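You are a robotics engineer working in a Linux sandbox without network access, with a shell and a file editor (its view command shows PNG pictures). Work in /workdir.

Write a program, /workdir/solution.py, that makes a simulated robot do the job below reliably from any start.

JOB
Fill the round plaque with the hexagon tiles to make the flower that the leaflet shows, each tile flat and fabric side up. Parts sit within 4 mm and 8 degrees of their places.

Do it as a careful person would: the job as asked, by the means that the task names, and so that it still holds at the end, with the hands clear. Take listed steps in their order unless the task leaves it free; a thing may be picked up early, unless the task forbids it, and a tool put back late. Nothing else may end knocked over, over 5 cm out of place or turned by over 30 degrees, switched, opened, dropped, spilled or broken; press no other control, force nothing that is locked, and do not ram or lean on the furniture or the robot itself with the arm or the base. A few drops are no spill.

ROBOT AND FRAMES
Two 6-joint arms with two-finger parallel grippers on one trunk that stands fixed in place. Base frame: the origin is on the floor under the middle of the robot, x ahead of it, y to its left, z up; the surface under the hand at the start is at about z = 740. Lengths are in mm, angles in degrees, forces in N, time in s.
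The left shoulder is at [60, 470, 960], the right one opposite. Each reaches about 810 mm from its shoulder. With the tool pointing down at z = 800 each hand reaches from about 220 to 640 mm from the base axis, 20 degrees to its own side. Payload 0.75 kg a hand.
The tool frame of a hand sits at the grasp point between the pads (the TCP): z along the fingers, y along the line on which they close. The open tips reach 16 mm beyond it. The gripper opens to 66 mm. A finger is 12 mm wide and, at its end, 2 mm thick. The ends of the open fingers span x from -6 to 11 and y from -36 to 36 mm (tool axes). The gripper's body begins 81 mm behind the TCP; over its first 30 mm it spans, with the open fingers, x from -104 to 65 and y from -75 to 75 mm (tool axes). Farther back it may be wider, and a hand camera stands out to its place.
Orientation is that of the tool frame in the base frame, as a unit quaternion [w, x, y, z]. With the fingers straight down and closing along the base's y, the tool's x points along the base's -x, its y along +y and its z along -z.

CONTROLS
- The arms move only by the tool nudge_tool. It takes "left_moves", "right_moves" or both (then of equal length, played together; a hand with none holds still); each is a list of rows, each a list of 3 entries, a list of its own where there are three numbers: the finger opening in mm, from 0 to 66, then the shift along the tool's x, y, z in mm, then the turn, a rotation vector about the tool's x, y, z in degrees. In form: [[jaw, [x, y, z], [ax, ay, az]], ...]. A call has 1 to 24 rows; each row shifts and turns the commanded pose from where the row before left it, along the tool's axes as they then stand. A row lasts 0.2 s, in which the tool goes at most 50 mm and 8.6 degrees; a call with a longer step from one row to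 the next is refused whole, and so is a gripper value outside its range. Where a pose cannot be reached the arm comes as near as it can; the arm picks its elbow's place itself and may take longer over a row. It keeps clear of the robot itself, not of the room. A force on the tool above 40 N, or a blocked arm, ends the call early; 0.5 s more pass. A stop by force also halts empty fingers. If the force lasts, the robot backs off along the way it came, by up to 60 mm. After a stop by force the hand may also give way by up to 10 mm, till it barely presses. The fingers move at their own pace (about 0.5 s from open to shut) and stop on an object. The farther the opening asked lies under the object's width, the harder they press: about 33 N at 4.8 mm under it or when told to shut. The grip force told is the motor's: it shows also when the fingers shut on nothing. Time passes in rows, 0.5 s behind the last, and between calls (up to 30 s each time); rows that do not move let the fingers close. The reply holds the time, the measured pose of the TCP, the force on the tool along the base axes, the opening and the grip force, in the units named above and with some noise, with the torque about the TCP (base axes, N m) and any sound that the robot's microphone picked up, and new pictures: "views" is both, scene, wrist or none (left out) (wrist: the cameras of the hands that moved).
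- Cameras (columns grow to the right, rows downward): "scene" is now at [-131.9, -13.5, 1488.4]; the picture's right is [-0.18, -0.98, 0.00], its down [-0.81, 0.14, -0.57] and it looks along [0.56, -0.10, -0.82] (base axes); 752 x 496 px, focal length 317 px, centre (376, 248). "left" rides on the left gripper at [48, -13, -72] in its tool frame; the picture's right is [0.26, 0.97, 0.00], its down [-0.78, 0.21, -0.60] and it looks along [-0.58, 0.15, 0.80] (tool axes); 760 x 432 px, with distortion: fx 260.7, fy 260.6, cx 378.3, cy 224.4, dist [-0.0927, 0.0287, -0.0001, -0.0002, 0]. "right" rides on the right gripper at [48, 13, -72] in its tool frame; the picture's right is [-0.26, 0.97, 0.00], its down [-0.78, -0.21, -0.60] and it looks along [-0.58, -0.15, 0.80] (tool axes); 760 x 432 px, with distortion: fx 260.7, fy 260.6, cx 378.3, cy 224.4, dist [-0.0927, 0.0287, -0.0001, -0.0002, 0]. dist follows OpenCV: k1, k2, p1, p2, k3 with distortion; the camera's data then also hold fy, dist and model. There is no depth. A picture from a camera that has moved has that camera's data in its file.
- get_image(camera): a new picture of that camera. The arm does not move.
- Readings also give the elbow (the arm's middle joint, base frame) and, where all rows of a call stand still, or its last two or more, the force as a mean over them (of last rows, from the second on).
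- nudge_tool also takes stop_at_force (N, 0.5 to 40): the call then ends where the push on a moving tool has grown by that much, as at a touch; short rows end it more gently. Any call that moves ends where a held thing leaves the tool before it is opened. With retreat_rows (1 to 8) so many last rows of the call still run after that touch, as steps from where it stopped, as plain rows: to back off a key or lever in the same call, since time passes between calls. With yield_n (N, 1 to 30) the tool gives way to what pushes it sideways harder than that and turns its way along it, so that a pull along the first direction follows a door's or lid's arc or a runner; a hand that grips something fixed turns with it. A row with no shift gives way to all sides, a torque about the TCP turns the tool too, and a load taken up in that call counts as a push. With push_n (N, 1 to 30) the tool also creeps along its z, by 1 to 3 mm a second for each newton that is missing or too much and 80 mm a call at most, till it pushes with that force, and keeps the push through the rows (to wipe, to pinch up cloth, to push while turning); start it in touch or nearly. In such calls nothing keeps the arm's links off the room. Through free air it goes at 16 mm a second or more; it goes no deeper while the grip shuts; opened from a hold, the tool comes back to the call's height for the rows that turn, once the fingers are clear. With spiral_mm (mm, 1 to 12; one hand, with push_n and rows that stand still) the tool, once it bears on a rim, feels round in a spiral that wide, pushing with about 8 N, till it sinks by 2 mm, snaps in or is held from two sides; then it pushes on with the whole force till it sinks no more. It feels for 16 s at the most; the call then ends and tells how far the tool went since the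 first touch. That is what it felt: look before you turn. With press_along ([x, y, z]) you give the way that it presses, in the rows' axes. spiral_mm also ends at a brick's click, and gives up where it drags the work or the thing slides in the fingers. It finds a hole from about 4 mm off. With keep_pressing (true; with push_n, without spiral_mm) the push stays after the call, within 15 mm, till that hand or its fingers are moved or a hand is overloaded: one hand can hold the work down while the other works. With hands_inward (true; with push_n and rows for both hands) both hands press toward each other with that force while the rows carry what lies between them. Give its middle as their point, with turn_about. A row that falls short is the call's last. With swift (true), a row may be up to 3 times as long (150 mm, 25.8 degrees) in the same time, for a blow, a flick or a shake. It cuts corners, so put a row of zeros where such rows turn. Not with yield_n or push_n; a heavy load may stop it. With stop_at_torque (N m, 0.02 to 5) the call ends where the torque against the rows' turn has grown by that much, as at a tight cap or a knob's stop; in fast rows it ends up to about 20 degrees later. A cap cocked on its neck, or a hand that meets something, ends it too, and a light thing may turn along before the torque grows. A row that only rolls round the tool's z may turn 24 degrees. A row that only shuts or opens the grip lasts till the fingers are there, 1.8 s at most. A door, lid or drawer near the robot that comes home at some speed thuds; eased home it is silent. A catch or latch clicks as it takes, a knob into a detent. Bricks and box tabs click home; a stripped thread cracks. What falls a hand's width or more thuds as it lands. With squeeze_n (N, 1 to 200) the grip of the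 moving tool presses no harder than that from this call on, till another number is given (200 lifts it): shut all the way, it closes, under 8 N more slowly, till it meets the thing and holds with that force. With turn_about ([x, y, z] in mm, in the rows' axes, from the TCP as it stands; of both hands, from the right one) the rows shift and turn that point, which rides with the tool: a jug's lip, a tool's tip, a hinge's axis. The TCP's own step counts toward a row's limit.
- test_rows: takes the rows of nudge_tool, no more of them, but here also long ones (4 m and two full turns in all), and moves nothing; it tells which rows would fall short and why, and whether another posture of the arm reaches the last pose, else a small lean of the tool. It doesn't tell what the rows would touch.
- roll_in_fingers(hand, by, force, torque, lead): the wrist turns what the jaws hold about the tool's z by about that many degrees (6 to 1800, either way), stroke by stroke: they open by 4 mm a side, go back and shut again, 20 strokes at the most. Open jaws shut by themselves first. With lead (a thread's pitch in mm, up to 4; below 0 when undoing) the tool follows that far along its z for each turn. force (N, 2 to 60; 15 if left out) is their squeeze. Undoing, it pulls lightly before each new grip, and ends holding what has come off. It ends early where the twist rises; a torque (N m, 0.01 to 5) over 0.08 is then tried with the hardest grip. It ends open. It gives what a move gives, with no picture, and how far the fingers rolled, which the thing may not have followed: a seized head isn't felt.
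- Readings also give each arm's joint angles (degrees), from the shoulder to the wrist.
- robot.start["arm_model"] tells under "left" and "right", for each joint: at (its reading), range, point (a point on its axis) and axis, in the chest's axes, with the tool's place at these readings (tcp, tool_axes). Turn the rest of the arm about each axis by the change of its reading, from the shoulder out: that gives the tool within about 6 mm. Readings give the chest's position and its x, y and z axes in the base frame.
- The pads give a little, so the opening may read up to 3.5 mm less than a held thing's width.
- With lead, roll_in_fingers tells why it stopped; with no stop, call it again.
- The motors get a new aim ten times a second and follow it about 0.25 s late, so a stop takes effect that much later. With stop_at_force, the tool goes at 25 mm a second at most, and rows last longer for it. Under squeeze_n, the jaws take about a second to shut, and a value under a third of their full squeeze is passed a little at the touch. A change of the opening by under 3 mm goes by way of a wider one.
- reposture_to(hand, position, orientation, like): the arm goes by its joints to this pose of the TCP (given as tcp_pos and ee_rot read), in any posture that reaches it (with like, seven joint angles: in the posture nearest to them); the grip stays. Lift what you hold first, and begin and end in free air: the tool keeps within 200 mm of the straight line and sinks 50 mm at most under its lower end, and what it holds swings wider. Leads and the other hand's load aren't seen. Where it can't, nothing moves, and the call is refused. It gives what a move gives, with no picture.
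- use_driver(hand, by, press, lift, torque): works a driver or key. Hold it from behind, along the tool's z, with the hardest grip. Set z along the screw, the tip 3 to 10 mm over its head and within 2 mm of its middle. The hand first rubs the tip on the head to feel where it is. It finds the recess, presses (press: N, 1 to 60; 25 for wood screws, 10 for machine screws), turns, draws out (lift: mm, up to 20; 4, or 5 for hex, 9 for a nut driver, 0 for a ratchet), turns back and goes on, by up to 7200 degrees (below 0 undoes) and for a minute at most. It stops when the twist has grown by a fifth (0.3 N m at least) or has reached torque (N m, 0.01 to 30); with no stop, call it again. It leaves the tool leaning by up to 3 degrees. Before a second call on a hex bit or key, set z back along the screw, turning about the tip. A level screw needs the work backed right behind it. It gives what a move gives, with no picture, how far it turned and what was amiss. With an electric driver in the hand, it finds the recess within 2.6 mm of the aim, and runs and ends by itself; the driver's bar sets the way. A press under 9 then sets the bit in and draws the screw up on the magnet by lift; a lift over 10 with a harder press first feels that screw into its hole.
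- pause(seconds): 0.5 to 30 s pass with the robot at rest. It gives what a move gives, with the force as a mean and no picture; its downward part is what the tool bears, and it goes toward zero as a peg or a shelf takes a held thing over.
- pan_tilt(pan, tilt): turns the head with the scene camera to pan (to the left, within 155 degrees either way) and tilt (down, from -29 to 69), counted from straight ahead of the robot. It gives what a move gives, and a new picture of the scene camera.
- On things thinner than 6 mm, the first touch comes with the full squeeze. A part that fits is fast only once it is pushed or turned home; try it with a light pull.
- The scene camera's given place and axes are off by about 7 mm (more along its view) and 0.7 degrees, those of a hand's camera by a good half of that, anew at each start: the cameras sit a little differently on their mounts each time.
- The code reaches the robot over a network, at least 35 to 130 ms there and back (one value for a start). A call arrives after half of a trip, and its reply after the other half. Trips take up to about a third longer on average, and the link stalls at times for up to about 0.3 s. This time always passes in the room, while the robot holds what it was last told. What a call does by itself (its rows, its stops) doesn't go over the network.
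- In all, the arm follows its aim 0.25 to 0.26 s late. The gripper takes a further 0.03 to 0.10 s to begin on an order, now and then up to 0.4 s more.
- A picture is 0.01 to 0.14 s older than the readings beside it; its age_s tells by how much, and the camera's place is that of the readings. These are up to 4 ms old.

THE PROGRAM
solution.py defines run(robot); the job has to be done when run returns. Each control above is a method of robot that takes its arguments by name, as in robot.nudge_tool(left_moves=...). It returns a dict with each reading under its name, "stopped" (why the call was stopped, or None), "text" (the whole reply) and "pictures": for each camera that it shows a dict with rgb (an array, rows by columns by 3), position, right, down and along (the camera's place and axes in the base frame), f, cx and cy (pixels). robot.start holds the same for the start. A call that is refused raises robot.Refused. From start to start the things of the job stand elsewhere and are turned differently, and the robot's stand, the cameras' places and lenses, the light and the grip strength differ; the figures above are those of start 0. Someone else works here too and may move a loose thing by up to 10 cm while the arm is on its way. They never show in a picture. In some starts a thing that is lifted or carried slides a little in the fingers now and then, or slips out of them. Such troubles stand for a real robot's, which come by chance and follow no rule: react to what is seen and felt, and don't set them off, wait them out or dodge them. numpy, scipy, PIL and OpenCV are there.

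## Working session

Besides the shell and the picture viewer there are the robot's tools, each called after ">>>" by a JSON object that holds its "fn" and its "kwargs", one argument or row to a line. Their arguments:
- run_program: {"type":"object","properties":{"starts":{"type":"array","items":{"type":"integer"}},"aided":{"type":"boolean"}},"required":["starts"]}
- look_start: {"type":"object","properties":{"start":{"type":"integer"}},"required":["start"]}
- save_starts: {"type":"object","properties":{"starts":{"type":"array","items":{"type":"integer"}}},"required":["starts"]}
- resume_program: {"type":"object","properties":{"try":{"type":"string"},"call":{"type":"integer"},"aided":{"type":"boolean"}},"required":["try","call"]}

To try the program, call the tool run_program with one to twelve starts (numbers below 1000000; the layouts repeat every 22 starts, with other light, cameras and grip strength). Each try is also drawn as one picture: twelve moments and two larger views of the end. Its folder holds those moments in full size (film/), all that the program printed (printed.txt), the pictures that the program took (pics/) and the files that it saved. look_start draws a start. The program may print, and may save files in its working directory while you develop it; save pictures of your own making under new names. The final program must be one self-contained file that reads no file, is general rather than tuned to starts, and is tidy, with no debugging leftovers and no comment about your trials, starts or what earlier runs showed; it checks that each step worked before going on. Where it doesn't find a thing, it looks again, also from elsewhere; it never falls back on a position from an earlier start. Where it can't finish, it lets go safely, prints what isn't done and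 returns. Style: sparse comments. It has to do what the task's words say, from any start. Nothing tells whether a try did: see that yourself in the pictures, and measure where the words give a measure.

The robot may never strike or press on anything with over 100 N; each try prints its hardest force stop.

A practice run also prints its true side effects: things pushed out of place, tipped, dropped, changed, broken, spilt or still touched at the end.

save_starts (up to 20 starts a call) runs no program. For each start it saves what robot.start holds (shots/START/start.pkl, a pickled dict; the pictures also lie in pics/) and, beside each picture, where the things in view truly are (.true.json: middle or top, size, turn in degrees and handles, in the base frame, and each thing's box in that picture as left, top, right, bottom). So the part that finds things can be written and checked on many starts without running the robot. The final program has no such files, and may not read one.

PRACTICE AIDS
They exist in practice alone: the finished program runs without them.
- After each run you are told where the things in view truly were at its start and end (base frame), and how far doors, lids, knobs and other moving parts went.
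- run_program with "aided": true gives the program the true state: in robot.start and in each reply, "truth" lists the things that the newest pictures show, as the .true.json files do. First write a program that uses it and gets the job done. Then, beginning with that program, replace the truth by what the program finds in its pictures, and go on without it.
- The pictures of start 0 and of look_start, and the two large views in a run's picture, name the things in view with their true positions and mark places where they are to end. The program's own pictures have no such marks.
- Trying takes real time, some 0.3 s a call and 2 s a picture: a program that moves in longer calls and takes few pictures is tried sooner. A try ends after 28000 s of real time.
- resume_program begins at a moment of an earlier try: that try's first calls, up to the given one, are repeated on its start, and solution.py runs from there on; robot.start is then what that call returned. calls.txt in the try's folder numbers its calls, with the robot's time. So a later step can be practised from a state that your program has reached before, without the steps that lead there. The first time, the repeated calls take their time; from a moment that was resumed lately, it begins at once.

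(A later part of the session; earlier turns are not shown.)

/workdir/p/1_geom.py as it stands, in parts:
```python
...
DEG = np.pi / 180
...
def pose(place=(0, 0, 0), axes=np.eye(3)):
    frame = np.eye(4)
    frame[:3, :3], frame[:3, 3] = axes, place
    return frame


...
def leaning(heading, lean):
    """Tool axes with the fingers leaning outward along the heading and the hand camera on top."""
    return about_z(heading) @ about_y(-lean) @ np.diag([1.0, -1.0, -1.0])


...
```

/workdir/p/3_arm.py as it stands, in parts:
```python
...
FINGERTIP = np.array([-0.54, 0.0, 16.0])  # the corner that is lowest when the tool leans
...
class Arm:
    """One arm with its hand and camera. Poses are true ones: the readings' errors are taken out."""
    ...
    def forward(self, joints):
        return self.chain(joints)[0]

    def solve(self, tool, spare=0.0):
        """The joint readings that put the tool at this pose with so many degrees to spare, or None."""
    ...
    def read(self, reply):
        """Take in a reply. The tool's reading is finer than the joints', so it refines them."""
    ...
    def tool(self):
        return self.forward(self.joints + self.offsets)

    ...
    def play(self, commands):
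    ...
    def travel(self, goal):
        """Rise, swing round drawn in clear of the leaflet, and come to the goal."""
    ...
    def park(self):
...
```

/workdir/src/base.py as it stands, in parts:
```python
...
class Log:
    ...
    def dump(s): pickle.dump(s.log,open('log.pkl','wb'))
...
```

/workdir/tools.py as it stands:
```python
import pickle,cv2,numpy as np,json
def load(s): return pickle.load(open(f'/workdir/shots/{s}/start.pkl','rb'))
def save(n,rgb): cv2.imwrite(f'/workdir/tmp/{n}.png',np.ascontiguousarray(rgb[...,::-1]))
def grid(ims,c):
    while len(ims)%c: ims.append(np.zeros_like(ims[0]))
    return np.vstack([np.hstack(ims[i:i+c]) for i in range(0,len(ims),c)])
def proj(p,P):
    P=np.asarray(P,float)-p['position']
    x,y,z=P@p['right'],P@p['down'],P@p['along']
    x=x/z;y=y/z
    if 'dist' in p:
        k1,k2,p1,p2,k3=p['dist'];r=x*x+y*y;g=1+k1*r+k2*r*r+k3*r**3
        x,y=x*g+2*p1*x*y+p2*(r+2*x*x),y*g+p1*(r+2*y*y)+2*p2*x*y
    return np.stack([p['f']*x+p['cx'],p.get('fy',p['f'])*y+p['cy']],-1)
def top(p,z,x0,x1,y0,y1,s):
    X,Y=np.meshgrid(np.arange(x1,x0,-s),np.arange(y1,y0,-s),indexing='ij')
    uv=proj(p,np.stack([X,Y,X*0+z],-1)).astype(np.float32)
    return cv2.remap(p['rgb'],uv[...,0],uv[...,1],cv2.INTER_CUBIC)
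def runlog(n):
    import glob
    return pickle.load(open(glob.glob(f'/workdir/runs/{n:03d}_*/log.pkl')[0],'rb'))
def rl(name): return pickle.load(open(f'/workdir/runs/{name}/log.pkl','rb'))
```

```bash
cd /workdir; sed -e 's/  */ /g' runs/007_start0/dbg.txt | cut -c1-170 | head -112; ls runs/007_start0/pics | grep png | tr '\n' ' '
```

```text
4 l move 11.3 [508.7 -14. 870. ] err [-1.81 -0.21 0.75] dq [-0.07 -0.09 -0.06 -0.02 0.48 0.18] [-5.2, 6.5, -0.1] 66.1
8 0.98 0.87 178.6 [538.58 -49.22 770.59 2.05 0.52 -2.92]
9 l move 15.8 [480.8 16. 850. ] err [ 0.29 1.66 -0.75] dq [ 0.11 -0.1 0.29 0.12 0.02 0.24] [-9.5, 6.0, 0.9] 66.1
13 0.93 0.85 130.48 [535.42 -50.78 773.07 0.81 0.44 -3.34]
14 l move 20.6 [474. 23.3 850. ] err [-1.46 -0.81 0.07] dq [-0.16 -0.07 0.1 0.04 -0.01 0.35] [5.8, -5.4, -1.0] 66.1
18 0.96 0.8 116.2 [535.43 -52.92 769.57 1.69 0.66 -3.16]
19 l move 24.6 [564.5 -0.8 830. ] err [ 0.91 1.44 -0.71] dq [ 0.14 -0.01 0.14 -0.03 -0.07 0.32] [-8.0, 7.1, -0.3] 66.1
23 0.97 0.91 179.02 [537.33 -47.92 770.39 1.97 0.57 -2.82]
24 l move 31.5 [431. 636.8 976.6] err [ 0.09 -1.16 0.11] dq [-0.24 -0.14 0.1 0.21 -0.12 0.01] [3.9, 3.1, 0.1] 66.1
25 r move 36.5 [542. -50. 870.] err [-3.9 3.39 -0.55] dq [ 0.48 -0.1 0.26 -0.05 -0.14 -0.09] [-6.1, -4.1, -0.3] 66.0
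29 0.93 0.95 192.12 [546.32 -50.65 782.16 4.11 1.58 -1.63]
30 r move 41.0 [ 474.1 -109.1 850. ] err [0.11 0.12 1.24] dq [ 0.08 -0.13 -0.12 -0.29 0.07 0.35] [-5.9, -3.0, 0.9] 66.0
34 1.0 0.84 98.79 [550.62 -46.23 792.41 5.58 0.87 -2.16]
35 r move 45.8 [ 466.6 -115.7 850. ] err [-0.46 1.25 -0.13] dq [ 0.02 0.08 0.01 0.86 -0.04 -1.39] [5.1, 4.4, -1.7] 66.0
39 0.99 0.85 113.53 [553.91 -59.84 782.97 3.19 1.13 -3.35]
40 r move 50.4 [611.7 -55.6 830. ] err [-1.05 1.38 0.01] dq [ 0.14 0.37 -0.87 -0.28 0.84 0.18] [-9.0, -6.8, -0.3] 66.0
44 0.99 0.85 152.04 [546.32 -52.11 784.54 4.43 1.37 -0.89]
44 [544.23 -57.55 -0.6 -0.31 -0.02 0.34 -0.56 -2.78 -1.72 1.44 0.28 -0.2 -6.02 0.45 2.88] [ 0.74 -0.09 -0.15 0.74 0.94 -0.07 -0.59 0.29 -0.72 -0.39 0.31 0.19 0.12 0.18 0.
 1.08 -0.49 0.16 -0.57 0.59 0.26 -0.9 0.76 -0.15 0.11 -0.29 0.33 -0.31 -0.04 0.57 -0.19 -1.39 -0.57 1.44 0.46 -0.33 -2.01 0.22 0.96]
45 r move 55.4 [ 545. -290. 830.] err [ 0.5 -2.2 2.86] dq [-0.18 -0.46 0.14 -0.46 -0.02 0.21] [6.0, 2.2, -2.6] 66.0
47 green 0.92 [ 483. -432. 764.] [ 477.29 -438.44 757.29 0. 0. -7.8 ] 26.44 0.73
47 yellow 0.87 [ 531. -297. 764.] [ 532.16 -296.18 758.4 0.01 0.02 -0.39] 44.76 0.86
47 red 0.51 [381. 0. 764.] [377.23 15.34 767.46 -0.03 0.07 -14.58] 14.41 0.63
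47 blue 0.32 [ 618. -330. 764.] [ 613.53 -332.97 756.77 -0.01 0.01 -20.29] 17.16 0.78
48 r move 57.9 [ 532.2 -296.2 785.4] err [ 0.85 -2.45 0.39] dq [-0.28 -0.01 -0.21 -0.7 0.25 0.54] [-4.5, -0.2, 2.0] 66.0
50 [ 532.22 -295.77 758.29 0.01 0.02 -0.48] 42.71 0.89
51 r move 60.5 [ 532.2 -295.8 762.8] err [-0.57 -1.14 0.2 ] dq [-0.19 -0.05 0.02 -0.29 0.32 -0.01] [-0.2, 0.0, 2.2] 58.4
52 r step 61.3 [ 532.2 -295.8 759.8] err [ 0.4 0.07 -0.35] dq [ 0.03 0.1 -0.19 -0.38 0.02 -0.02] [-4.4, -0.6, 2.6] 58.4
54 [ 532.47 -295.75 758.04 0.03 -0.02 -0.59] 41.49 0.86
55 r set_jaw 63.6 [ 533. -295.4 759.3] err [0.25 0.51 0.18] dq [ 0.04 0.02 -0.05 0.09 0. -0.3 ] [0.9, 0.1, 0.2] 42.6
57 held [ 0.02 -0.58 0.71 -0.56 0.2 0.01] 28.71 0.84 42.6
58 r move 66.6 [ 532.2 -295.8 819.8] err [ 0.21 -1.9 -0.12] dq [-0.17 -0.07 0.09 -0.17 -0.08 -0.13] [-1.0, 0.3, -3.2] 42.6
60 held [-0. -0.54 0.56 0.08 -0.02 0.1 ] 28.53 0.84 42.6
61 r move 70.7 [420. -40. 900.] err [-1.35 0.21 1.02] dq [ 0.15 -0.07 -0.25 -0.58 0.53 0.48] [-5.1, -3.5, -0.2] 42.6
63 held [-0.03 -0.59 0.77 -0.72 0.97 0.15] 26.99 0.79 42.6
64 l move 75.9 [440. 170. 930.] err [-0.13 -0.03 0.98] dq [ 0.01 -0.15 0.07 -0.13 -0.05 0.29] [-3.3, 2.4, 0.0] 66.1
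65 l move 78.3 [440. 110. 930.] err [ 0.06 -0.27 0.2 ] dq [ 0.05 -0.02 -0.15 0.36 -0.1 -0.29] [-3.3, 2.4, 2.4] 66.1
68 l move 80.8 [450. 60. 900.] err [ 1.31 -0.82 1.26] dq [ 0.07 0.03 -0.46 0.27 -0.14 -0.25] [-2.1, 1.1, 2.8] 66.1
72 r move 85.1 [420. -50. 970.] err [-0.04 0.04 -1.23] dq [-0.06 -0.1 0. -0.39 -0.45 0.1 ] [-2.5, -1.6, 2.6] 42.6
76 held [ 0.04 -0.53 0.68 0.04 -0.2 0.13] 25.83 0.76 42.6
77 r move 90.2 [420. -40. 900.] err [-1.11 -0.14 -1.36] dq [ 0.07 -0. 0.26 0.11 -0.15 -0.12] [-4.6, -4.9, 0.5] 42.6
78 l move 93.2 [440. 170. 930.] err [-0.49 0.05 0.67] dq [ 0.08 -0.11 0.05 -0.36 0.15 0.59] [0.7, 0.3, -2.6] 66.1
79 l move 97.0 [431. 636.8 976.6] err [-1.01 -0.1 1.56] dq [ 0.14 -0.38 0.22 -0.17 0. 0.37] [3.9, 2.2, -0.8] 66.1
80 r move 100.2 [ 545. -290. 830.] err [0.58 1.22 0.59] dq [ 0.03 0.08 -0.18 0.35 0.15 -0.49] [1.4, 1.1, 2.5] 42.6
82 held [ 0.02 -0.47 0.56 -0.2 0.06 0.17] 28.68 0.84 42.6
83 r move 103.8 [548.4 -87.6 820. ] err [-5.91 0.47 -3.39] dq [ 0.29 -0.21 0.93 0.34 -0.05 -0.36] [-6.1, -2.8, 1.5] 42.6
84 r step 104.6 [548.4 -87.6 800. ] err [-0.17 -0.61 -0.83] dq [ 0. 0.11 -0.23 -0.66 0.37 0.69] [-5.1, -2.8, 1.4] 42.6
85 r step 105.5 [548.4 -87.6 800. ] err [1.15 0.69 0.26] dq [-0.03 0.15 -0.25 0.24 -0.05 -0.21] [5.0, 2.4, -2.9] 42.6
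86 r step 106.2 [548.4 -87.6 800. ] err [-0.8 -1.03 -1.18] dq [-0.01 0.02 0.03 -0.45 0.24 0.09] [4.0, 2.9, -2.9] 42.6
87 r step 107.0 [548.4 -87.6 800. ] err [-0.21 0.26 0.89] dq [ 0.05 -0.15 0.16 0.04 -0.15 0.09] [2.3, 2.0, -2.0] 42.6
88 r step 107.8 [548.4 -87.6 800. ] err [ 0.7 -0.46 0.57] dq [-0.1 -0.07 0.11 0.34 -0.16 -0.51] [-3.5, -1.5, 0.7] 42.6
89 r step 108.7 [548.4 -87.6 800. ] err [ 0.16 -0.34 -0.14] dq [-0.01 0.03 -0.09 -0.25 0.12 0.29] [-5.7, -3.1, 1.6] 42.6
91 held [ 0.01 -0.51 0.5 0.44 0.05 0.34] 29.08 0.86 42.6
92 r step 110.6 [548.4 -87.6 797. ] err [-0.49 -0.52 -0.23] dq [-0.01 -0.12 0.32 0.21 -0.23 -0.16] [1.1, 0.7, 1.1] 42.6
93 r step 111.4 [548.4 -87.6 794. ] err [-0.99 -0.46 -1.03] dq [ 0. -0.02 0.22 0.12 -0.03 -0.06] [-4.8, -3.1, 2.3] 42.6
94 r step 112.2 [548.4 -87.6 791. ] err [-0.76 0.04 -0.63] dq [-0.01 0.06 -0.03 0.09 0.23 0.01] [-4.9, -2.8, 2.4] 42.6
95 r step 113.0 [548.4 -87.6 787. ] err [0.04 0.59 0.8 ] dq [ 0.02 -0.04 -0.05 0.15 0.04 -0.5 ] [0.4, -0.7, 1.9] 42.6
96 r move 114.8 [ 476.9 -118. 820. ] err [ 0.36 -0.04 -0.12] dq [-0.02 0.09 -0.25 -0.58 0.27 0.44] [4.9, 3.9, -3.2] 42.6
97 r step 115.7 [ 476.9 -118. 800. ] err [-0.38 0.79 0.17] dq [-0.01 0.02 0.03 0.83 0.06 -0.99] [1.3, 1.0, 1.7] 42.6
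98 r step 116.5 [ 476.9 -118. 800. ] err [ 0.28 0.03 -0.11] dq [-0.01 0.04 -0.04 0.02 -0.03 -0.39] [0.8, 0.8, -3.2] 42.6
99 r step 117.3 [ 476.9 -118. 800. ] err [0.71 0.34 1.39] dq [ 0. -0.12 0.01 0.23 -0.14 -0.09] [3.4, 3.4, -3.0] 42.6
100 r step 118.1 [ 476.9 -118. 800. ] err [0.48 0.23 0.82] dq [ 0.01 -0.08 0.02 0.15 -0.14 -0.17] [-1.7, 0.1, 1.6] 42.6
101 r step 118.9 [ 476.9 -118. 800. ] err [-0.48 -0.03 -0.96] dq [ 0.01 0.11 -0.08 -0.27 0.16 0.11] [-5.2, -3.0, 1.4] 42.6
102 r step 119.7 [ 476.9 -118. 800. ] err [-0.01 0.16 -0.57] dq [-0.01 0.1 -0.08 0.04 0.07 0.02] [4.2, 2.3, -2.6] 42.6
104 held [ 0.02 -0.45 0.38 0.37 -0.2 0.32] 27.68 0.81 42.6
105 r step 121.7 [ 476.9 -118. 797. ] err [ 0.09 -1.08 -0.06] dq [ 0.01 -0.11 0.18 -0.46 -0.25 0.25] [0.1, -1.0, 2.1] 42.6
106 r step 122.5 [ 476.9 -118. 794. ] err [-0.41 -0.06 -1.02] dq [ 0.04 0.11 -0.06 -0.37 0.07 0.1 ] [-3.4, -1.7, 2.1] 42.6
107 r step 123.3 [ 476.9 -118. 791. ] err [ 0.96 -0. 0.62] dq [-0.11 0.01 -0.07 0.49 0.03 -0.82] [0.0, 0.7, 1.9] 42.6
108 r step 124.2 [ 476.9 -118. 787. ] err [0.8 0.26 0.89] dq [-0. -0.07 0.09 0.68 -0.29 -0.63] [1.4, 0.4, 2.0] 42.6
109 r move 126.3 [569.6 -10.5 820. ] err [-1.69 -0.87 -2.63] dq [ 0.04 -0.12 0.66 0.04 -0.27 0.24] [-7.8, -5.9, 1.5] 42.6
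110 r step 127.2 [569.6 -10.5 800. ] err [1.39 0.32 3. ] dq [ 0.04 -0.12 -0.29 -0.49 0.09 0.34] [0.9, -0.1, 1.0] 42.6
111 r step 128.0 [569.6 -10.5 800. ] err [ 0.86 0.2 -0.32] dq [ 0.01 0.07 -0.01 -0.09 -0.32 -0.06] [-0.6, 0.8, 1.3] 42.6
112 r step 128.8 [569.6 -10.5 800. ] err [-0.89 -0.8 -1.46] dq [ 0.01 0.05 0.02 -0.19 0.27 0.15] [2.4, 2.3, -2.9] 42.6
113 r step 129.6 [569.6 -10.5 800. ] err [-0.71 -0.78 -0.48] dq [ 0.01 0.02 -0.12 -0.29 0.46 0.64] [1.7, 1.7, -2.6] 42.6
114 r step 130.4 [569.6 -10.5 800. ] err [-0.09 0.4 0.85] dq [ 0. -0.04 -0.06 0.1 0.08 0.15] [9.2, 6.9, -2.2] 42.6
115 r step 131.2 [569.6 -10.5 800. ] err [-0.71 -0.59 -2.07] dq [ 0.02 -0.02 0.41 0.01 -0.31 -0.15] [-3.0, -2.4, 2.2] 42.6
117 held [ 0.04 -0.48 0.39 0.55 -0.24 0.33] 28.04 0.82 42.6
118 r step 133.1 [569.6 -10.5 797. ] err [-0.92 -1.23 -2.56] dq [ 0.01 0.13 0.04 -0.31 0.26 0.21] [-7.1, -5.4, 1.1] 42.6
119 r step 133.9 [569.6 -10.5 794. ] err [0.86 0.85 1.6 ] dq [ 0. -0.05 -0.07 0.15 -0.21 -0.13] [1.4, 1.5, 1.2] 42.6
120 r step 134.7 [569.6 -10.5 791. ] err [-0.07 0.19 0.82] dq [-0.01 -0.1 0.07 0.13 -0.02 -0.06] [1.2, 0.5, 1.2] 42.6
121 r step 135.5 [569.6 -10.5 787. ] err [-1.74 -0.72 -2.61] dq [ 0.02 0.14 0.04 -0.04 0.36 0.16] [-7.1, -6.0, 1.8] 42.6
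122 r move 137.1 [544.8 -32.5 820. ] err [0.68 0.4 1.94] dq [ 0.02 -0.03 -0.34 -0.32 0.3 0.45] [7.1, 5.9, -2.9] 42.6
123 r step 138.0 [544.8 -32.5 800. ] err [0.76 0.09 1.9 ] dq [ 0.01 -0.15 -0.04 -0.22 -0.03 0.33] [0.2, 0.4, 1.6] 42.6
124 r step 138.8 [544.8 -32.5 800. ] err [-0.61 -0.35 -2.24] dq [ 0.01 0.2 -0.02 -0.03 0.08 0.34] [-2.7, -1.9, 1.8] 42.6
125 r step 139.6 [544.8 -32.5 800. ] err [-0.64 0.35 -0.86] dq [ 0.02 0.07 0.05 0.27 -0.03 -0.17] [5.9, 3.0, -3.1] 42.6
126 r step 140.4 [544.8 -32.5 800. ] err [0.03 0.98 1.93] dq [ 0.02 -0.16 0.06 0.38 -0.12 -0.36] [6.2, 3.8, -2.8] 42.6
127 r step 141.2 [544.8 -32.5 800. ] err [-0.44 -0.29 -0.69] dq [ 0. 0.02 0.05 -0.03 0.07 -0.26] [-4.8, -3.3, 1.0] 42.6
128 r step 142.0 [544.8 -32.5 800. ] err [ 0.51 -0.55 -0.06] dq [-0. 0.03 -0.12 -0.44 0.11 0.92] [0.6, 0.8, -3.3] 42.6
130 held [ 0.03 -0.48 0.44 0.45 -0.1 0.35] 28.41 0.84 42.6
131 r step 144.0 [544.8 -32.5 797. ] err [0.53 1.7 2.6 ] dq [-0. -0.11 -0.09 0.66 -0.14 -0.62] [2.1, 0.7, 2.5] 42.6
132 r step 144.8 [544.8 -32.5 794. ] err [-0.11 -0.18 0.28] dq [-0.02 -0.04 0.01 0.04 0.09 -0.28] [-0.7, 0.3, 1.8] 42.6
133 r step 145.6 [544.8 -32.5 791. ] err [-1.32 -0.66 -2.18] dq [-0. 0.14 0.01 -0.06 0.31 0.37] [-4.0, -3.7, 2.4] 42.6
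134 r step 146.4 [544.8 -32.5 787. ] err [0.85 1.05 0.26] dq [ 0. 0.07 -0. 0.48 -0.43 -0.5 ] [1.9, 1.2, 1.9] 42.6
135 r move 147.6 [537.2 -7.8 820. ] err [-4.47 1.13 -1.43] dq [ 0.34 -0.34 0.91 0.13 -0.41 -0.58] [-6.0, -4.3, 0.4] 42.6
136 r step 148.4 [537.2 -7.8 800. ] err [-1.88 -0.52 -0.52] dq [ 0.09 -0.07 0.03 -0.37 0.53 0.53] [-4.7, -2.7, 1.7] 42.6
137 r step 149.2 [537.2 -7.8 800. ] err [-0.53 -0.46 -0.41] dq [-0.01 -0.01 0.01 -0.07 0.2 0.34] [-5.2, -2.8, 1.5] 42.6
138 r step 150.0 [537.2 -7.8 800. ] err [-0.61 0.58 0.36] dq [-0.01 -0.02 0. 0.42 0.09 -0.18] [-2.1, -1.5, -0.6] 42.6
139 r step 150.8 [537.2 -7.8 800. ] err [2.32 0.8 1.4 ] dq [-0. -0.01 -0.01 -0.06 -0.72 -0.06] [-1.5, -0.1, 0.6] 42.6
140 r step 151.6 [537.2 -7.8 800. ] err [0.66 0.31 0.48] dq [-0.01 -0. -0. 0.05 -0.21 0.15] [0.8, 0.7, -1.3] 42.6
141 r step 152.4 [537.2 -7.8 800. ] err [0.54 0.34 0.45] dq [-0.01 -0.01 0.01 0.14 -0.2 -0.26] [3.5, 2.8, -1.0] 42.6
143 held [ 0.04 -0.51 0.48 0.19 0.05 0.33] 28.25 0.83 42.6
144 r step 154.4 [537.2 -7.8 797. ] err [-0.04 -0.05 -0.04] dq [ 0.04 -0. -0.02 -0.23 0.02 0.44] [-3.2, -3.5, 1.8] 42.6
145 r step 155.2 [537.2 -7.8 794. ] err [0.72 1.34 2.57] dq [ 0.04 -0.16 0. 0.21 -0.29 -0.06] [1.5, -0.1, 2.3] 42.6
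146 r step 155.9 [537.2 -7.8 791. ] err [ 1.75 -1.01 0.1 ] dq [-0.04 -0.01 0.02 -0.57 -0.29 0.56] [0.0, -1.3, 1.4] 42.6
147 r step 156.7 [537.2 -7.8 787. ] err [ 0.03 -0.16 -0.43] dq [ 0.05 -0.01 0.1 -0.3 -0.18 0.53] [-0.7, -0.2, 2.5] 42.6
148 r move 159.3 [ 569.9 -119.7 820. ] err [-1.27 -1.64 -1.73] dq [-0.15 -0.14 0.66 0.67 -0.3 -0.47] [0.4, 0.5, 1.6] 42.6
149 r step 160.1 [ 569.9 -119.7 800. ] err [-2.67 -1.18 -2.71] dq [-0.02 0.03 0.3 -0.09 0.35 0.11] [-5.6, -2.7, 1.9] 42.6
150 r step 160.9 [ 569.9 -119.7 800. ] err [-0.42 0.11 -0.44] dq [ 0.02 0.03 0.01 0.01 0.06 -0.1 ] [0.2, -0.2, -4.3] 42.6
151 r step 161.7 [ 569.9 -119.7 800. ] err [-0.21 0.54 0.14] dq [ 0.01 0.02 -0.03 0.21 0.05 -0.5 ] [3.2, 1.4, -3.0] 42.6
152 r step 162.5 [ 569.9 -119.7 800. ] err [ 0.51 -0.62 0.32] dq [-0.08 -0.02 -0.02 0.01 0.04 -0. ] [6.5, 3.0, -3.1] 42.6
153 r step 163.3 [ 569.9 -119.7 800. ] err [ 0.54 -0.81 -0.22] dq [-0.05 0.02 -0.01 -0.19 -0.03 0.09] [-0.8, -0.3, 1.2] 42.6
154 r step 164.2 [ 569.9 -119.7 800. ] err [-1.81 0.7 -0.61] dq [ 0.11 0.01 -0.01 -0.18 0.35 0.3 ] [3.2, 2.4, -2.8] 42.6
000_left.png 000_right.png 000_scene.png 007_left.png 009_left.png 013_left.png 015_left.png 018_left.png 021_left.png 024_left.png 026_left.png 032_right.png 034_right.png 037_right.png 040_right.png 043_right.png 045_right.png 049_right.png 051_right.png 055_right.png 058_right.png 063_right.png 066_right.png 070_right.png 073_right.png 079_left.png 082_left.png 084_scene.png 086_left.png 088_right.png 097_right.png 107_right.png 122_right.png 136_right.png 151_right.png 165_right.png 179_right.png 194_right.png 197_right.png 
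```

```bash
cd /workdir; cat >> tools.py <<'E'
def rl2(name):
    import glob,os
    L=pickle.load(open(f'/workdir/runs/{name}/log.pkl','rb'))
    fs={c:sorted(glob.glob(f'/workdir/runs/{name}/pics/*_{c}.png'),key=lambda f:int(os.path.basename(f).split('_')[0])) for c in ('left','right','scene')}
    for l in L:
        if isinstance(l[2],str): continue
        for c,p in l[2]['pictures'].items(): p['file']=fs[c].pop(0) if fs[c] else None
    return L
def img(p): return cv2.imread(p['file'])[...,::-1].copy()
E
cat > t3.py <<'E'
from tools import *
exec(open('p/1_geom.py').read()+open('p/2_vision.py').read()+open('p/3_arm.py').read())
np.set_printoptions(precision=2,suppress=True,linewidth=200)
L=rl2('007_start0')
class R: start=L[0][2]
a=Arm(R,'right')
print({k:v for k,v in L[90][2].items() if k not in ('truth',)})
print(L[86][2]['text'][:900])
for i in list(range(84,96))+list(range(123,135)):
    n,k,r=L[i]
    if n!='reposture_to': continue
    q0=a.joints; a.read(r); aim=np.array(k['like'])[[0,1,3,4,5,6]]
    print(i,aim,'q-aim',a.joints/DEG-aim,'moved',(a.joints-q0)/DEG)
save('a',grid([img(L[i][2]['pictures'][c]) for i,c in ((56,'right'),(66,'left'),(69,'left'),(73,'left'),(90,'right'),(170,'right'))],2))
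E
python3 t3.py; tail -12 runs/007_start0/dbg.txt | sed -e 's/  */ /g' | cut -c1-150; cat src/ex3.py
```

```text
{'stopped': None, 'text': 'taken', 'taken': '', 'pictures': {'right': {'position': array([ 563.6, -112.3,  907. ]), 'right': array([ 0.7 , -0.68, -0.2 ]), 'down': array([-0.7 , -0.72,  0.01]), 'along': array([-0.15,  0.13, -0.98]), 'f': 260.7, 'cx': 378.3, 'cy': 224.4, 'fy': 260.6, 'dist': array([-0.09,  0.03, -0.  , -0.  ,  0.  ]), 'model': 'radial', 'age_s': 0.018, 'rgb': None, 'file': '/workdir/runs/007_start0/pics/107_right.png'}}}
time_s: 106.2
left_tcp_pos: [415.1, 634.3, 990.8]
left_ee_rot: [0.048, 0.945, -0.147, 0.289]
left_wrist_force: [2.6, 2.2, -0.3]
left_moment: [-0.05, -0.01, -0.06]
left_gripper_width: 66.1
left_gripper_force: 0.1
left_joint angles: [-38.7, -3.9, 0.0, 114.9, 35.3, 54.5, 106.2]
left_elbow: [90.0, 495.8, 1260.3]
right_tcp_pos: [551.7, -99.4, 819.6]
right_ee_rot: [-0.173, 0.832, 0.452, 0.27]
right_wrist_force: [4.0, 2.9, -2.9]
right_moment: [0.05, -0.07, -0.08]
right_gripper_width: 42.6
right_gripper_force: 31.7
right_joint angles: [31.4, 44.0, 0.0, 77.4, 36.7, 30.2, 126.9]
right_elbow: [275.0, -338.5, 1136.5]
chest position: [0.1, 0.1, 960.3]
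chest axes: [[1.0, 0.0, 0.0], [0.0, 1.0, 0.0], [0.0, 0.0, 1.0]]
head pan, tilt: [-10.1, 55.4]
84 [ 31.25  43.54  76.57  37.42  29.72 126.73] q-aim [ 0.17  0.54  0.56 -0.92  0.6   0.78] moved [ 74.51  42.36 -11.68  36.4  -60.77 170.4 ]
85 [ 31.42  41.79  77.28  37.56  29.58 126.59] q-aim [-0.03  2.33 -0.17 -0.16  0.32  0.01] moved [-0.04  0.03 -0.02  0.9  -0.42 -0.91]
86 [ 31.56  41.68  77.42  37.04  30.18 126.92] q-aim [-0.15  2.31 -0.03 -0.33  0.02 -0.01] moved [ 0.02 -0.12  0.28 -0.69  0.3   0.3 ]
87 [ 31.42  41.67  76.71  37.42  29.62 126.73] q-aim [ 0.05  2.15  0.8  -0.22  0.18  0.18] moved [ 0.06 -0.18  0.12  0.49 -0.4   0.01]
88 [ 31.24  43.46  76.6   37.18  30.04 126.66] q-aim [ 0.08  0.44  0.87  0.32 -0.24 -0.36] moved [-0.15  0.08 -0.05  0.31 -0.01 -0.61]
89 [ 31.57  43.51  76.52  37.04  30.15 126.85] q-aim [-0.17  0.49  0.74 -0.13 -0.07  0.25] moved [ 0.08  0.1  -0.2  -0.6   0.29  0.8 ]
92 [ 31.58  43.81  77.43  37.71  29.42 126.35] q-aim [-0.17  0.36  0.28 -0.02 -0.   -0.06] moved [ 0.    0.17  0.45  0.78 -0.66 -0.81]
93 [ 31.42  44.22  76.65  37.89  29.27 126.07] q-aim [ 0.    0.37  0.99  0.02  0.06 -0.05] moved [ 0.01  0.43 -0.08  0.22 -0.09 -0.27]
94 [ 31.42  44.56  76.52  38.13  28.99 125.74] q-aim [-0.01  0.44  0.87  0.08  0.3  -0.03] moved [-0.01  0.41 -0.23  0.3  -0.03 -0.3 ]
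95 [ 31.42  44.97  77.35  38.5   28.46 125.24] q-aim [ 0.02  0.38  0.05  0.21  0.25 -0.53] moved [ 0.02  0.35 -0.    0.5  -0.58 -1.01]
123 [ 36.52  48.99  66.13  29.27  32.52 139.32] q-aim [ 0.07  0.31  0.27 -0.37  0.18  0.18] moved [  5.15   3.95 -10.99  -9.81   3.98  14.8 ]
124 [ 36.58  49.1   66.16  29.41  32.78 139.18] q-aim [ 0.01  0.55  0.26 -0.32  0.03  0.33] moved [-0.    0.35  0.02  0.19  0.11  0.01]
125 [ 36.58  47.11  66.18  29.43  32.54 139.04] q-aim [ 0.02  2.41  0.32 -0.04  0.15 -0.04] moved [ 0.01 -0.13  0.08  0.3  -0.11 -0.51]
126 [ 36.51  47.06  65.85  28.93  32.72 139.32] q-aim [ 0.08  2.23  0.66  0.58 -0.12 -0.51] moved [-0.   -0.23  0.    0.11 -0.09 -0.19]
127 [ 36.5   48.96  65.81  28.79  32.81 139.46] q-aim [ 0.08  0.51  0.68  0.31 -0.02 -0.56] moved [-0.02  0.18 -0.01 -0.4   0.19  0.1 ]
128 [ 36.58  47.18  65.78  29.29  32.56 139.6 ] q-aim [-0.    2.31  0.55 -0.61  0.27  0.49] moved [-0.01  0.01 -0.16 -0.41  0.04  1.18]
131 [ 36.74  49.25  66.18  29.64  32.18 138.91] q-aim [-0.17  0.39  0.22  0.36  0.1  -0.61] moved [-0.    0.16  0.07  1.31 -0.55 -1.79]
132 [ 36.58  49.64  66.26  29.22  31.97 138.97] q-aim [-0.02  0.38  0.26  0.36  0.23 -0.58] moved [-0.02  0.38  0.13 -0.41 -0.08  0.09]
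133 [ 36.75  49.98  66.03  29.91  31.6  138.87] q-aim [-0.17  0.53  0.51 -0.22  0.52 -0.06] moved [ 0.02  0.49  0.01  0.11 -0.08  0.41]
134 [ 36.58  50.3   66.05  30.24  31.06 138.23] q-aim [ 0.    0.56  0.5   0.27 -0.09 -0.62] moved [ 0.    0.35  0.01  0.81 -1.14 -1.2 ]
161 r move 170.3 [542. -50. 806.] err [-4.13 -0. -3.29] dq [ 0.29 -0.14 0.79 -0.16 -0.34 0.32] [-3.6, -1.9, 1.9] 42.6
162 r step 171.1 [542. -50. 786.] err [-0.19 -0.2 0.27] dq [ 0.06 -0.1 0.12 -0.36 -0.09 0.06] [-3.8, -2.2, 2.4] 42.6
163 r step 171.9 [542. -50. 786.] err [ 0.02 -0.23 -0.55] dq [-0.01 0.01 0.13 0.15 -0.19 -0.03] [-6.3, -3.1, 1.9] 42.6
164 r step 172.7 [542. -50. 786.] err [ 1.54 -2.18 -0.22] dq [-0.12 0.03 -0.17 -0.95 0.21 0.87] [-3.3, -1.8, -0.4] 42.6
165 r step 173.5 [542. -50. 786.] err [ 1.52 -0.56 0.27] dq [-0.12 0.01 0.04 0.25 -0.3 -0.31] [6.8, 5.6, -2.9] 42.6
166 r step 174.3 [542. -50. 786.] err [-0.17 -0.02 0.58] dq [ 0.01 -0.01 -0.2 -0.36 0.38 0.27] [-4.0, -2.5, -0.2] 42.6
167 r step 175.1 [542. -50. 786.] err [-0.14 0.33 0.14] dq [ 0.03 -0. -0.01 0.05 -0.01 -0.03] [3.4, 2.9, -0.6] 42.6
169 held [-0. -0.54 0.46 0.13 0.57 0.47] 28.57 0.84 42.6
169 [541.55 -50.51 784.66 0.07 0.1 -0.47]
170 r set_jaw 177.5 [542.1 -50.2 786. ] err [-0.57 0.68 0.5 ] dq [-0.01 -0.03 0.01 0.51 0.11 -0.49] [-1.2, -0.6, -1.2] 53.8
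172 [541.51 -51.11 775.14 0.06 0.14 -0.16] 43.31 0.9
173 r move 183.2 [ 431. -636.8 976.6] err [ 1.88 -1.52 3.04] dq [ 0.09 0.01 -0.59 -0.31 0.05 0.29] [4.0, -2.9, -1.3] 53.8
def run(robot):
    robot=Log(robot)
    try: main(robot)
    finally: robot.dump()
def main(robot):
    L,a=Arm(robot,'left'),Arm(robot,'right')
    L.go([300,600,1050]); a.go([380,-350,1000]); a.repost([400,-220,1000],attitude(60,35)); a.go([500,-80,860],hold=3)
    robot.tag='tiny1'
    for i in range(25): a.go(a.cp+[0,0,.01*(-1)**i],hold=0)
    robot.tag='tinyhold'
    for i in range(25): a.go(a.cp+[0,0,.01*(-1)**i],hold=3)
    robot.tag='half'
    for i in range(25): a.go(a.cp+[0,0,.5*(-1)**i],hold=3)
    robot.tag='five'
    for i in range(24): a.go(a.cp+[0,0,5*(-1)**i],step=1,hold=3)
    robot.tag='saf'
    for i in range(24): a.go(a.cp+[0,0,.5*(-1)**i],hold=3,stop_at_force=30)
    robot.tag='rep'
    try:
        for i in range(24): a.repost(a.cp+[0,0,.5*(-1)**i],a.cR)
        robot.tag='rep20'
        for i in range(24): a.repost(a.cp+np.array([10,20,20])*(-1)**i,a.cR)
    except robot.Refused as e: print(e)
    robot.tag='go20'
    for i in range(24): a.go(a.cp+np.array([10,20,20])*(-1)**i,step=8,hold=2)
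    robot.tag=''
    c=[542,-50]
    a.go([c[0]-50,c[1]-12,860],attitude(60,35),jaw=2,hold=2,views='both')
    a.go([c[0]-70,c[1]-12,792],step=15,hold=2,views='both')
    for i in range(7):
        a.go(a.cp+[-10,0,5 if i<2 else 0],step=3,hold=2,views='wrist')
    a.go(a.cp+[15,0,0]);a.go(a.cp+[0,0,100],views='both')
    print([t for t in a.r['truth'] if t['name']!='hexagon tile'])Traceback (most recent call last):
  File "/workdir/t3.py", line 14, in <module>
    save('a',grid([img(L[i][2]['pictures'][c]) for i,c in ((56,'right'),(66,'left'),(69,'left'),(73,'left'),(90,'right'),(170,'right'))],2))
                       ~~~~~~~~~~~~~~~~~~~^^^
KeyError: 'right'
```

View /workdir/tmp/a.png

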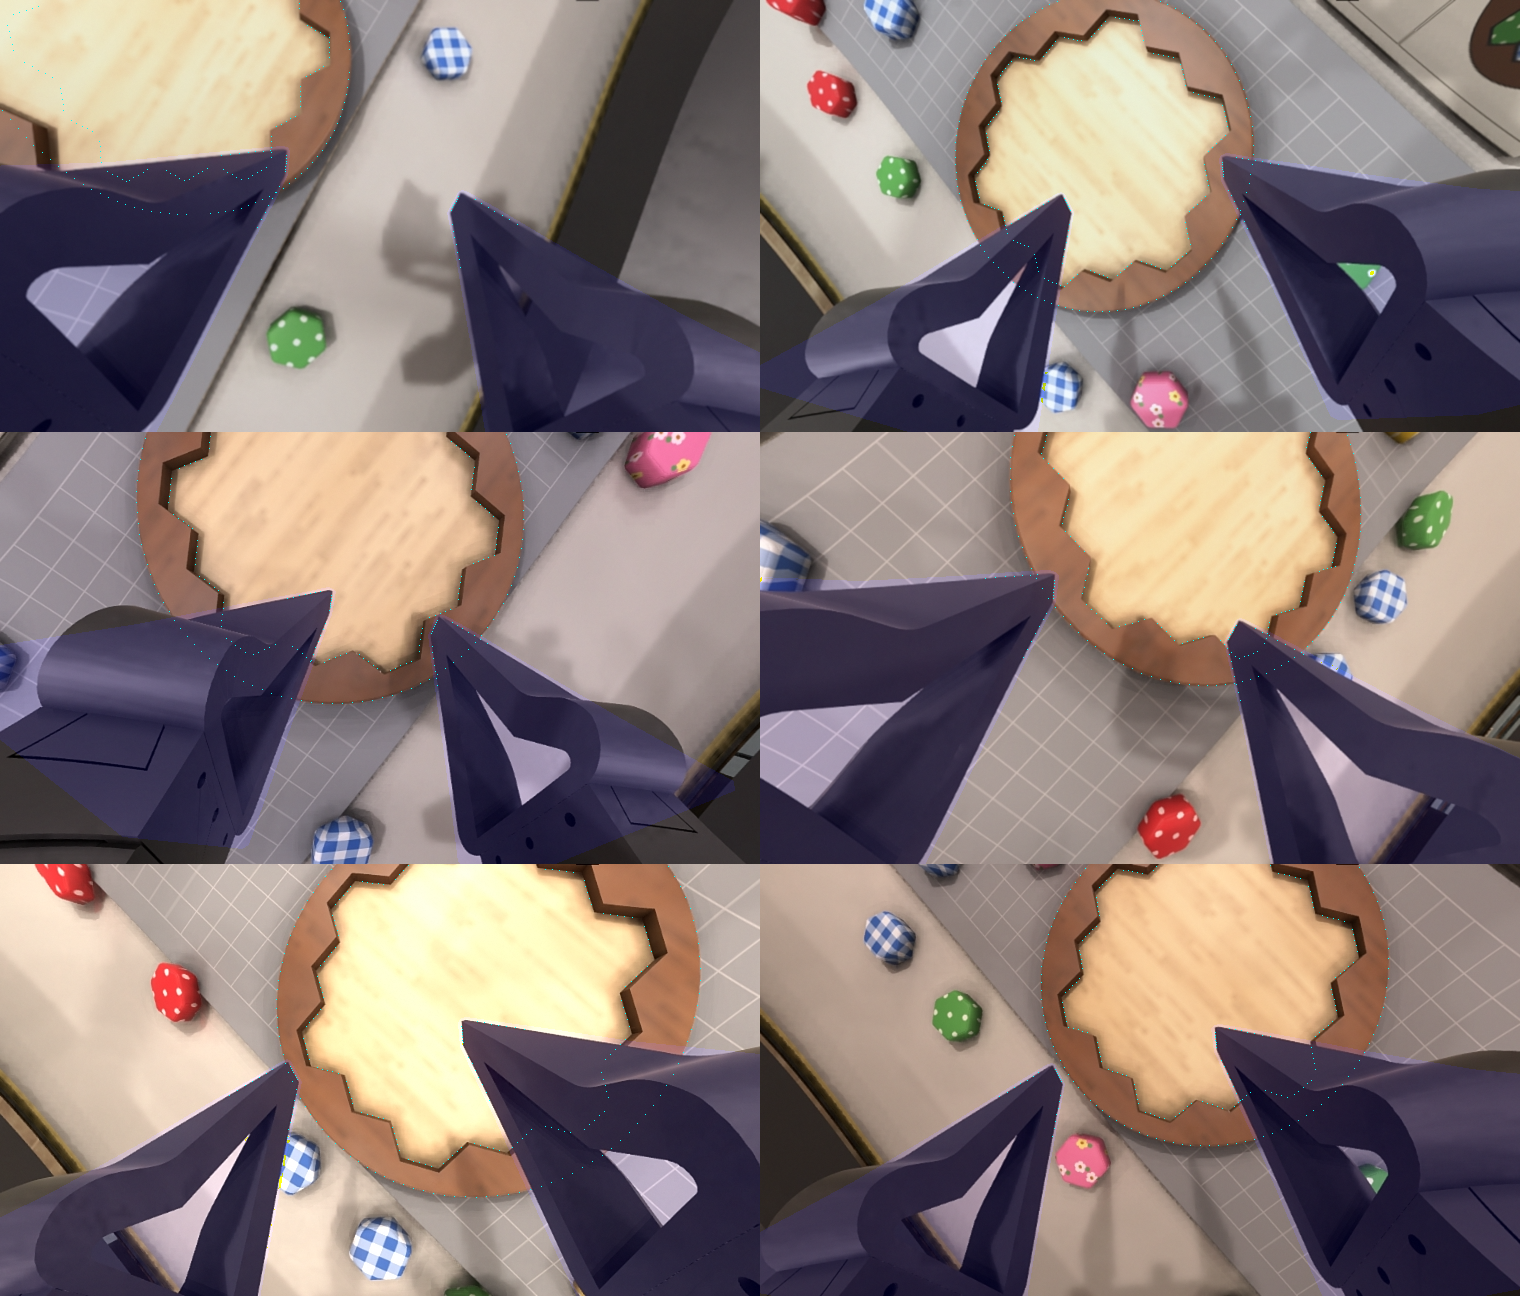

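```bash
cd /workdir; cat > t3.py <<'E'
from tools import *
exec(open('p/1_geom.py').read()+open('p/2_vision.py').read()+open('p/3_arm.py').read())
np.set_printoptions(precision=2,suppress=True,linewidth=200)
L=rl2('007_start0')
save('a',grid([img(L[i][2]['pictures'][c]) for i,c in ((56,'right'),(66,'left'),(69,'left'),(73,'left'),(90,'right'),(171,'right'))],2))
class R: start=L[0][2]
a=Arm(R,'right')
def show(L,idx):
  for i in idx:
    n,k,r=L[i][:3]
    if n=='get_image': continue
    a.read(r)
    if n=='reposture_to': C=pose(k['position'],Rotation.from_quat(np.roll(k['orientation'],-1)).as_matrix())
    print(i,n[:5],r['time_s'],(a.joints-a.solve(C,-20))/DEG,Rotation.from_matrix(a.tool[:3,:3]@C[:3,:3].T).as_rotvec()/DEG,a.tool[:3,3]-C[:3,3])
M=rl('005_start0')
show(M,[i for i,l in enumerate(M) if l[3]=='rep'][:10]);show(M,[i for i,l in enumerate(M) if l[3]=='rep20'][:10])
show(L,[89,91,102,104,115,117,128,130,141,143])
p=L[90][2]['pictures']['right'];print(p['position'].tolist(),p['right'].tolist())
E
python3 t3.py
```

```text
128 repos 184.8 [-0.02  0.9   0.43 -0.1   0.12 -0.09] [-0.94  1.06  0.15] [ -3.39  -2.8  -12.13]
129 repos 185.6 [-0.02  0.85  0.41 -0.15  0.18 -0.03] [-0.94  1.06  0.15] [ -3.39  -2.8  -11.63]
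130 repos 186.3 [-0.02  0.9   0.43 -0.1   0.12 -0.09] [-0.94  1.06  0.15] [ -3.39  -2.8  -12.13]
131 repos 187.1 [-0.01  0.86  0.4  -0.15  0.17 -0.03] [-0.94  1.06  0.16] [ -3.4   -2.72 -11.63]
132 repos 187.9 [-0.01  0.9   0.42 -0.1   0.11 -0.09] [-0.94  1.06  0.16] [ -3.4   -2.72 -12.13]
133 repos 188.7 [-0.01  0.86  0.4  -0.15  0.17 -0.03] [-0.94  1.06  0.16] [ -3.4   -2.72 -11.63]
134 repos 189.5 [-0.01  0.9   0.42 -0.1   0.11 -0.09] [-0.94  1.06  0.16] [ -3.4   -2.72 -12.13]
135 repos 190.2 [-0.01  0.86  0.4  -0.15  0.17 -0.03] [-0.94  1.06  0.16] [ -3.4   -2.72 -11.63]
136 repos 191.0 [-0.01  0.9   0.42 -0.1   0.11 -0.09] [-0.94  1.06  0.16] [ -3.4   -2.72 -12.13]
137 repos 191.8 [-0.    0.86  0.4  -0.15  0.17 -0.03] [-0.93  1.05  0.16] [ -3.41  -2.64 -11.62]
152 repos 203.6 [-0.07  0.35  1.06  0.17 -0.22 -0.28] [-0.73  0.88  0.02] [ -3.61  -3.7  -10.22]
153 repos 204.6 [ 0.1   2.16 -0.   -0.33  0.37  0.19] [-1.62  1.95  0.25] [ -4.89  -2.54 -22.72]
154 repos 205.5 [-0.05  0.39  0.96  0.08 -0.22 -0.18] [-0.73  0.83 -0.  ] [-3.35 -3.36 -9.99]
155 repos 206.4 [ 0.06  2.15 -0.1  -0.35  0.47  0.17] [-1.61  1.94  0.27] [ -4.51  -2.59 -22.22]
156 repos 207.4 [-0.07  0.32  1.06  0.17 -0.21 -0.28] [-0.71  0.86  0.02] [-3.59 -3.68 -9.86]
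157 repos 208.3 [ 0.08  2.18 -0.17 -0.34  0.48  0.18] [-1.58  1.91  0.29] [ -4.39  -2.2  -22.01]
158 repos 209.2 [-0.04  0.4   0.87  0.07 -0.12 -0.09] [-0.71  0.89 -0.03] [-3.33 -3.15 -9.68]
159 repos 210.2 [ 0.07  2.16 -0.12 -0.34  0.46  0.27] [-1.56  1.96  0.19] [ -4.44  -2.43 -22.11]
160 repos 211.1 [-0.09  0.45  0.92  0.16 -0.18 -0.28] [-0.73  0.88  0.02] [ -3.14  -3.52 -10.44]
161 repos 212.0 [ 0.11  2.19 -0.18 -0.45  0.47  0.37] [-1.6   1.95  0.21] [ -4.49  -2.13 -22.19]
89 repos 108.7 [-0.17  0.49  0.74 -0.13 -0.07  0.25] [-0.65  1.06 -0.33] [ -3.04  -4.34 -10.03]
91 pause 109.8 [-0.18  0.53  0.7   0.35 -0.04 -0.55] [-0.54  0.87  0.05] [-3.08 -3.67 -9.82]
102 repos 119.7 [-0.01  1.94  0.02  0.34  0.33 -0.29] [-0.93  1.89  0.19] [ -4.83  -1.94 -18.45]
104 pause 120.9 [-0.03  1.9   0.04  0.33  0.33 -0.29] [-0.92  1.87  0.17] [ -4.76  -2.13 -18.2 ]
115 repos 131.2 [ 0.02  0.4   0.54  0.11 -0.09 -0.18] [-0.49  0.65  0.09] [-2.66 -1.53 -8.24]
117 pause 132.3 [ 0.01  0.54  0.5   0.11 -0.04 -0.18] [-0.58  0.76  0.11] [-2.89 -1.75 -9.68]
128 repos 142.0 [-0.    2.31  0.55 -0.61  0.27  0.49] [-2.1   2.46 -0.02] [ -6.57  -5.7  -30.87]
130 pause 143.2 [-0.03  2.23  0.57 -0.2   0.26  0.2 ] [-1.85  2.46  0.02] [ -6.55  -5.18 -29.74]
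141 repos 152.4 [-0.01  1.36  0.51  0.45 -0.37 -0.37] [-0.8   1.21 -0.05] [ -3.45  -2.61 -18.19]
143 pause 153.6 [-0.02  1.35  0.53  0.45 -0.36 -0.37] [-0.81  1.22 -0.04] [ -3.51  -2.67 -18.21]
[563.6, -112.3, 907.0] [0.701, -0.6845, -0.2002]
```

View /workdir/tmp/a.png

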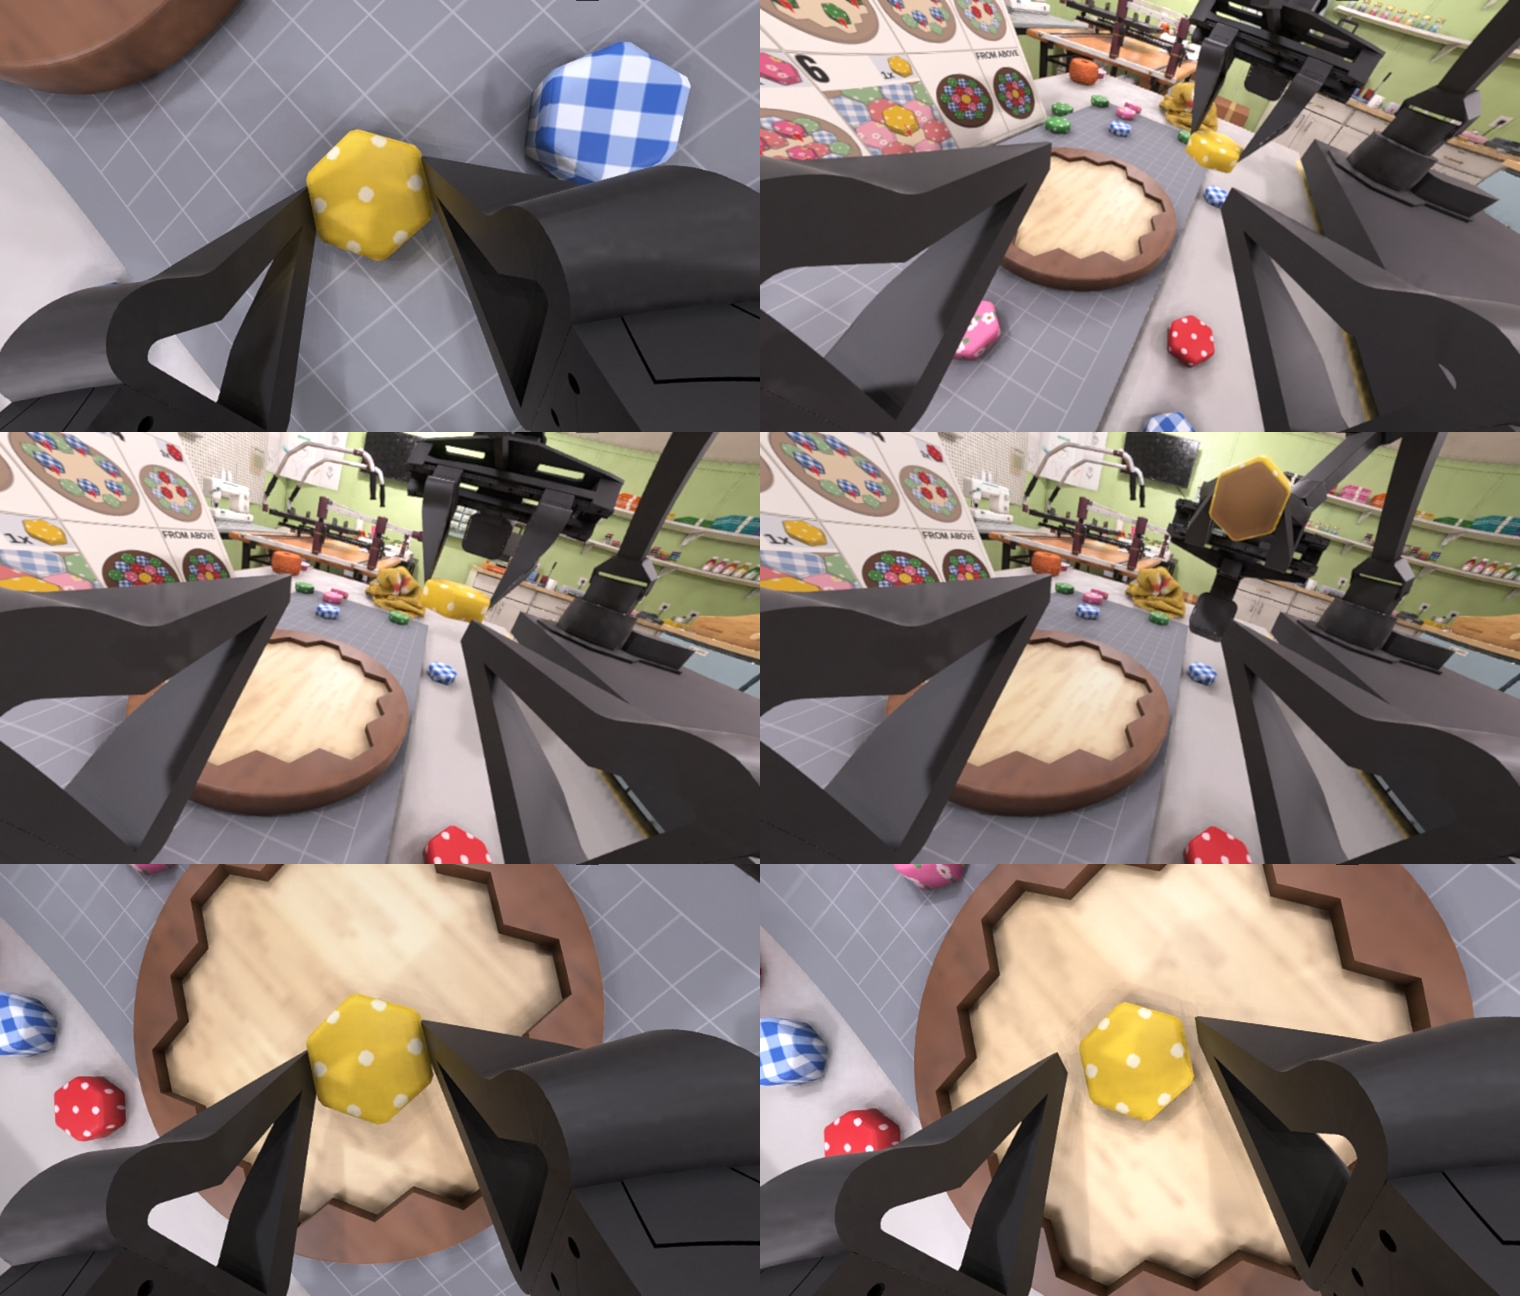

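```bash
cd /workdir; cat > p/ex6.py <<'E'
def run(robot):
    L,a=arms=Arm(robot,'left'),Arm(robot,'right')
    for x in arms: x.park()
    def tip(place,h,lean=35): return pose(place,leaning(h,lean*DEG))@pose(-FINGERTIP)
    def rep(joints,mode):
        command=a.forward(joints)
        if mode=='nudge': return a.play([command]*2)
        k={'like':np.insert(joints/DEG,2,0).tolist()} if mode=='like' else {}
        a.read(robot.reposture_to(hand='right',position=command[:3,3].tolist(),orientation=np.roll(Rotation.from_matrix(command[:3,:3]).as_quat(),1).tolist(),**k)); a.command=command
    D=[]
    for place in ([545,-40,830],[600,-30,830]):
      g=tip(place,60*DEG); a.travel(g); q0=a.solve(g)
      for mode in ('like','plain','nudge'):
        rng=np.random.default_rng(0)
        for i in range(30):
            aim=a.aim(q0,np.zeros(6,int))+rng.uniform(-1,1,6)*[.6,1.6,1,.8,.8,.8]*DEG
            b=a.joints; rep(aim,mode); q1=a.joints; a.read(robot.pause(seconds=.5)); D.append((place[0],mode,aim,b,q1,a.joints))
    _pk.dump(D,open('d.pkl','wb'))
E
cat p/1_geom.py p/2_vision.py p/3_arm.py p/ex6.py p/dev.py > solution.py
```

```text
(no output)
```

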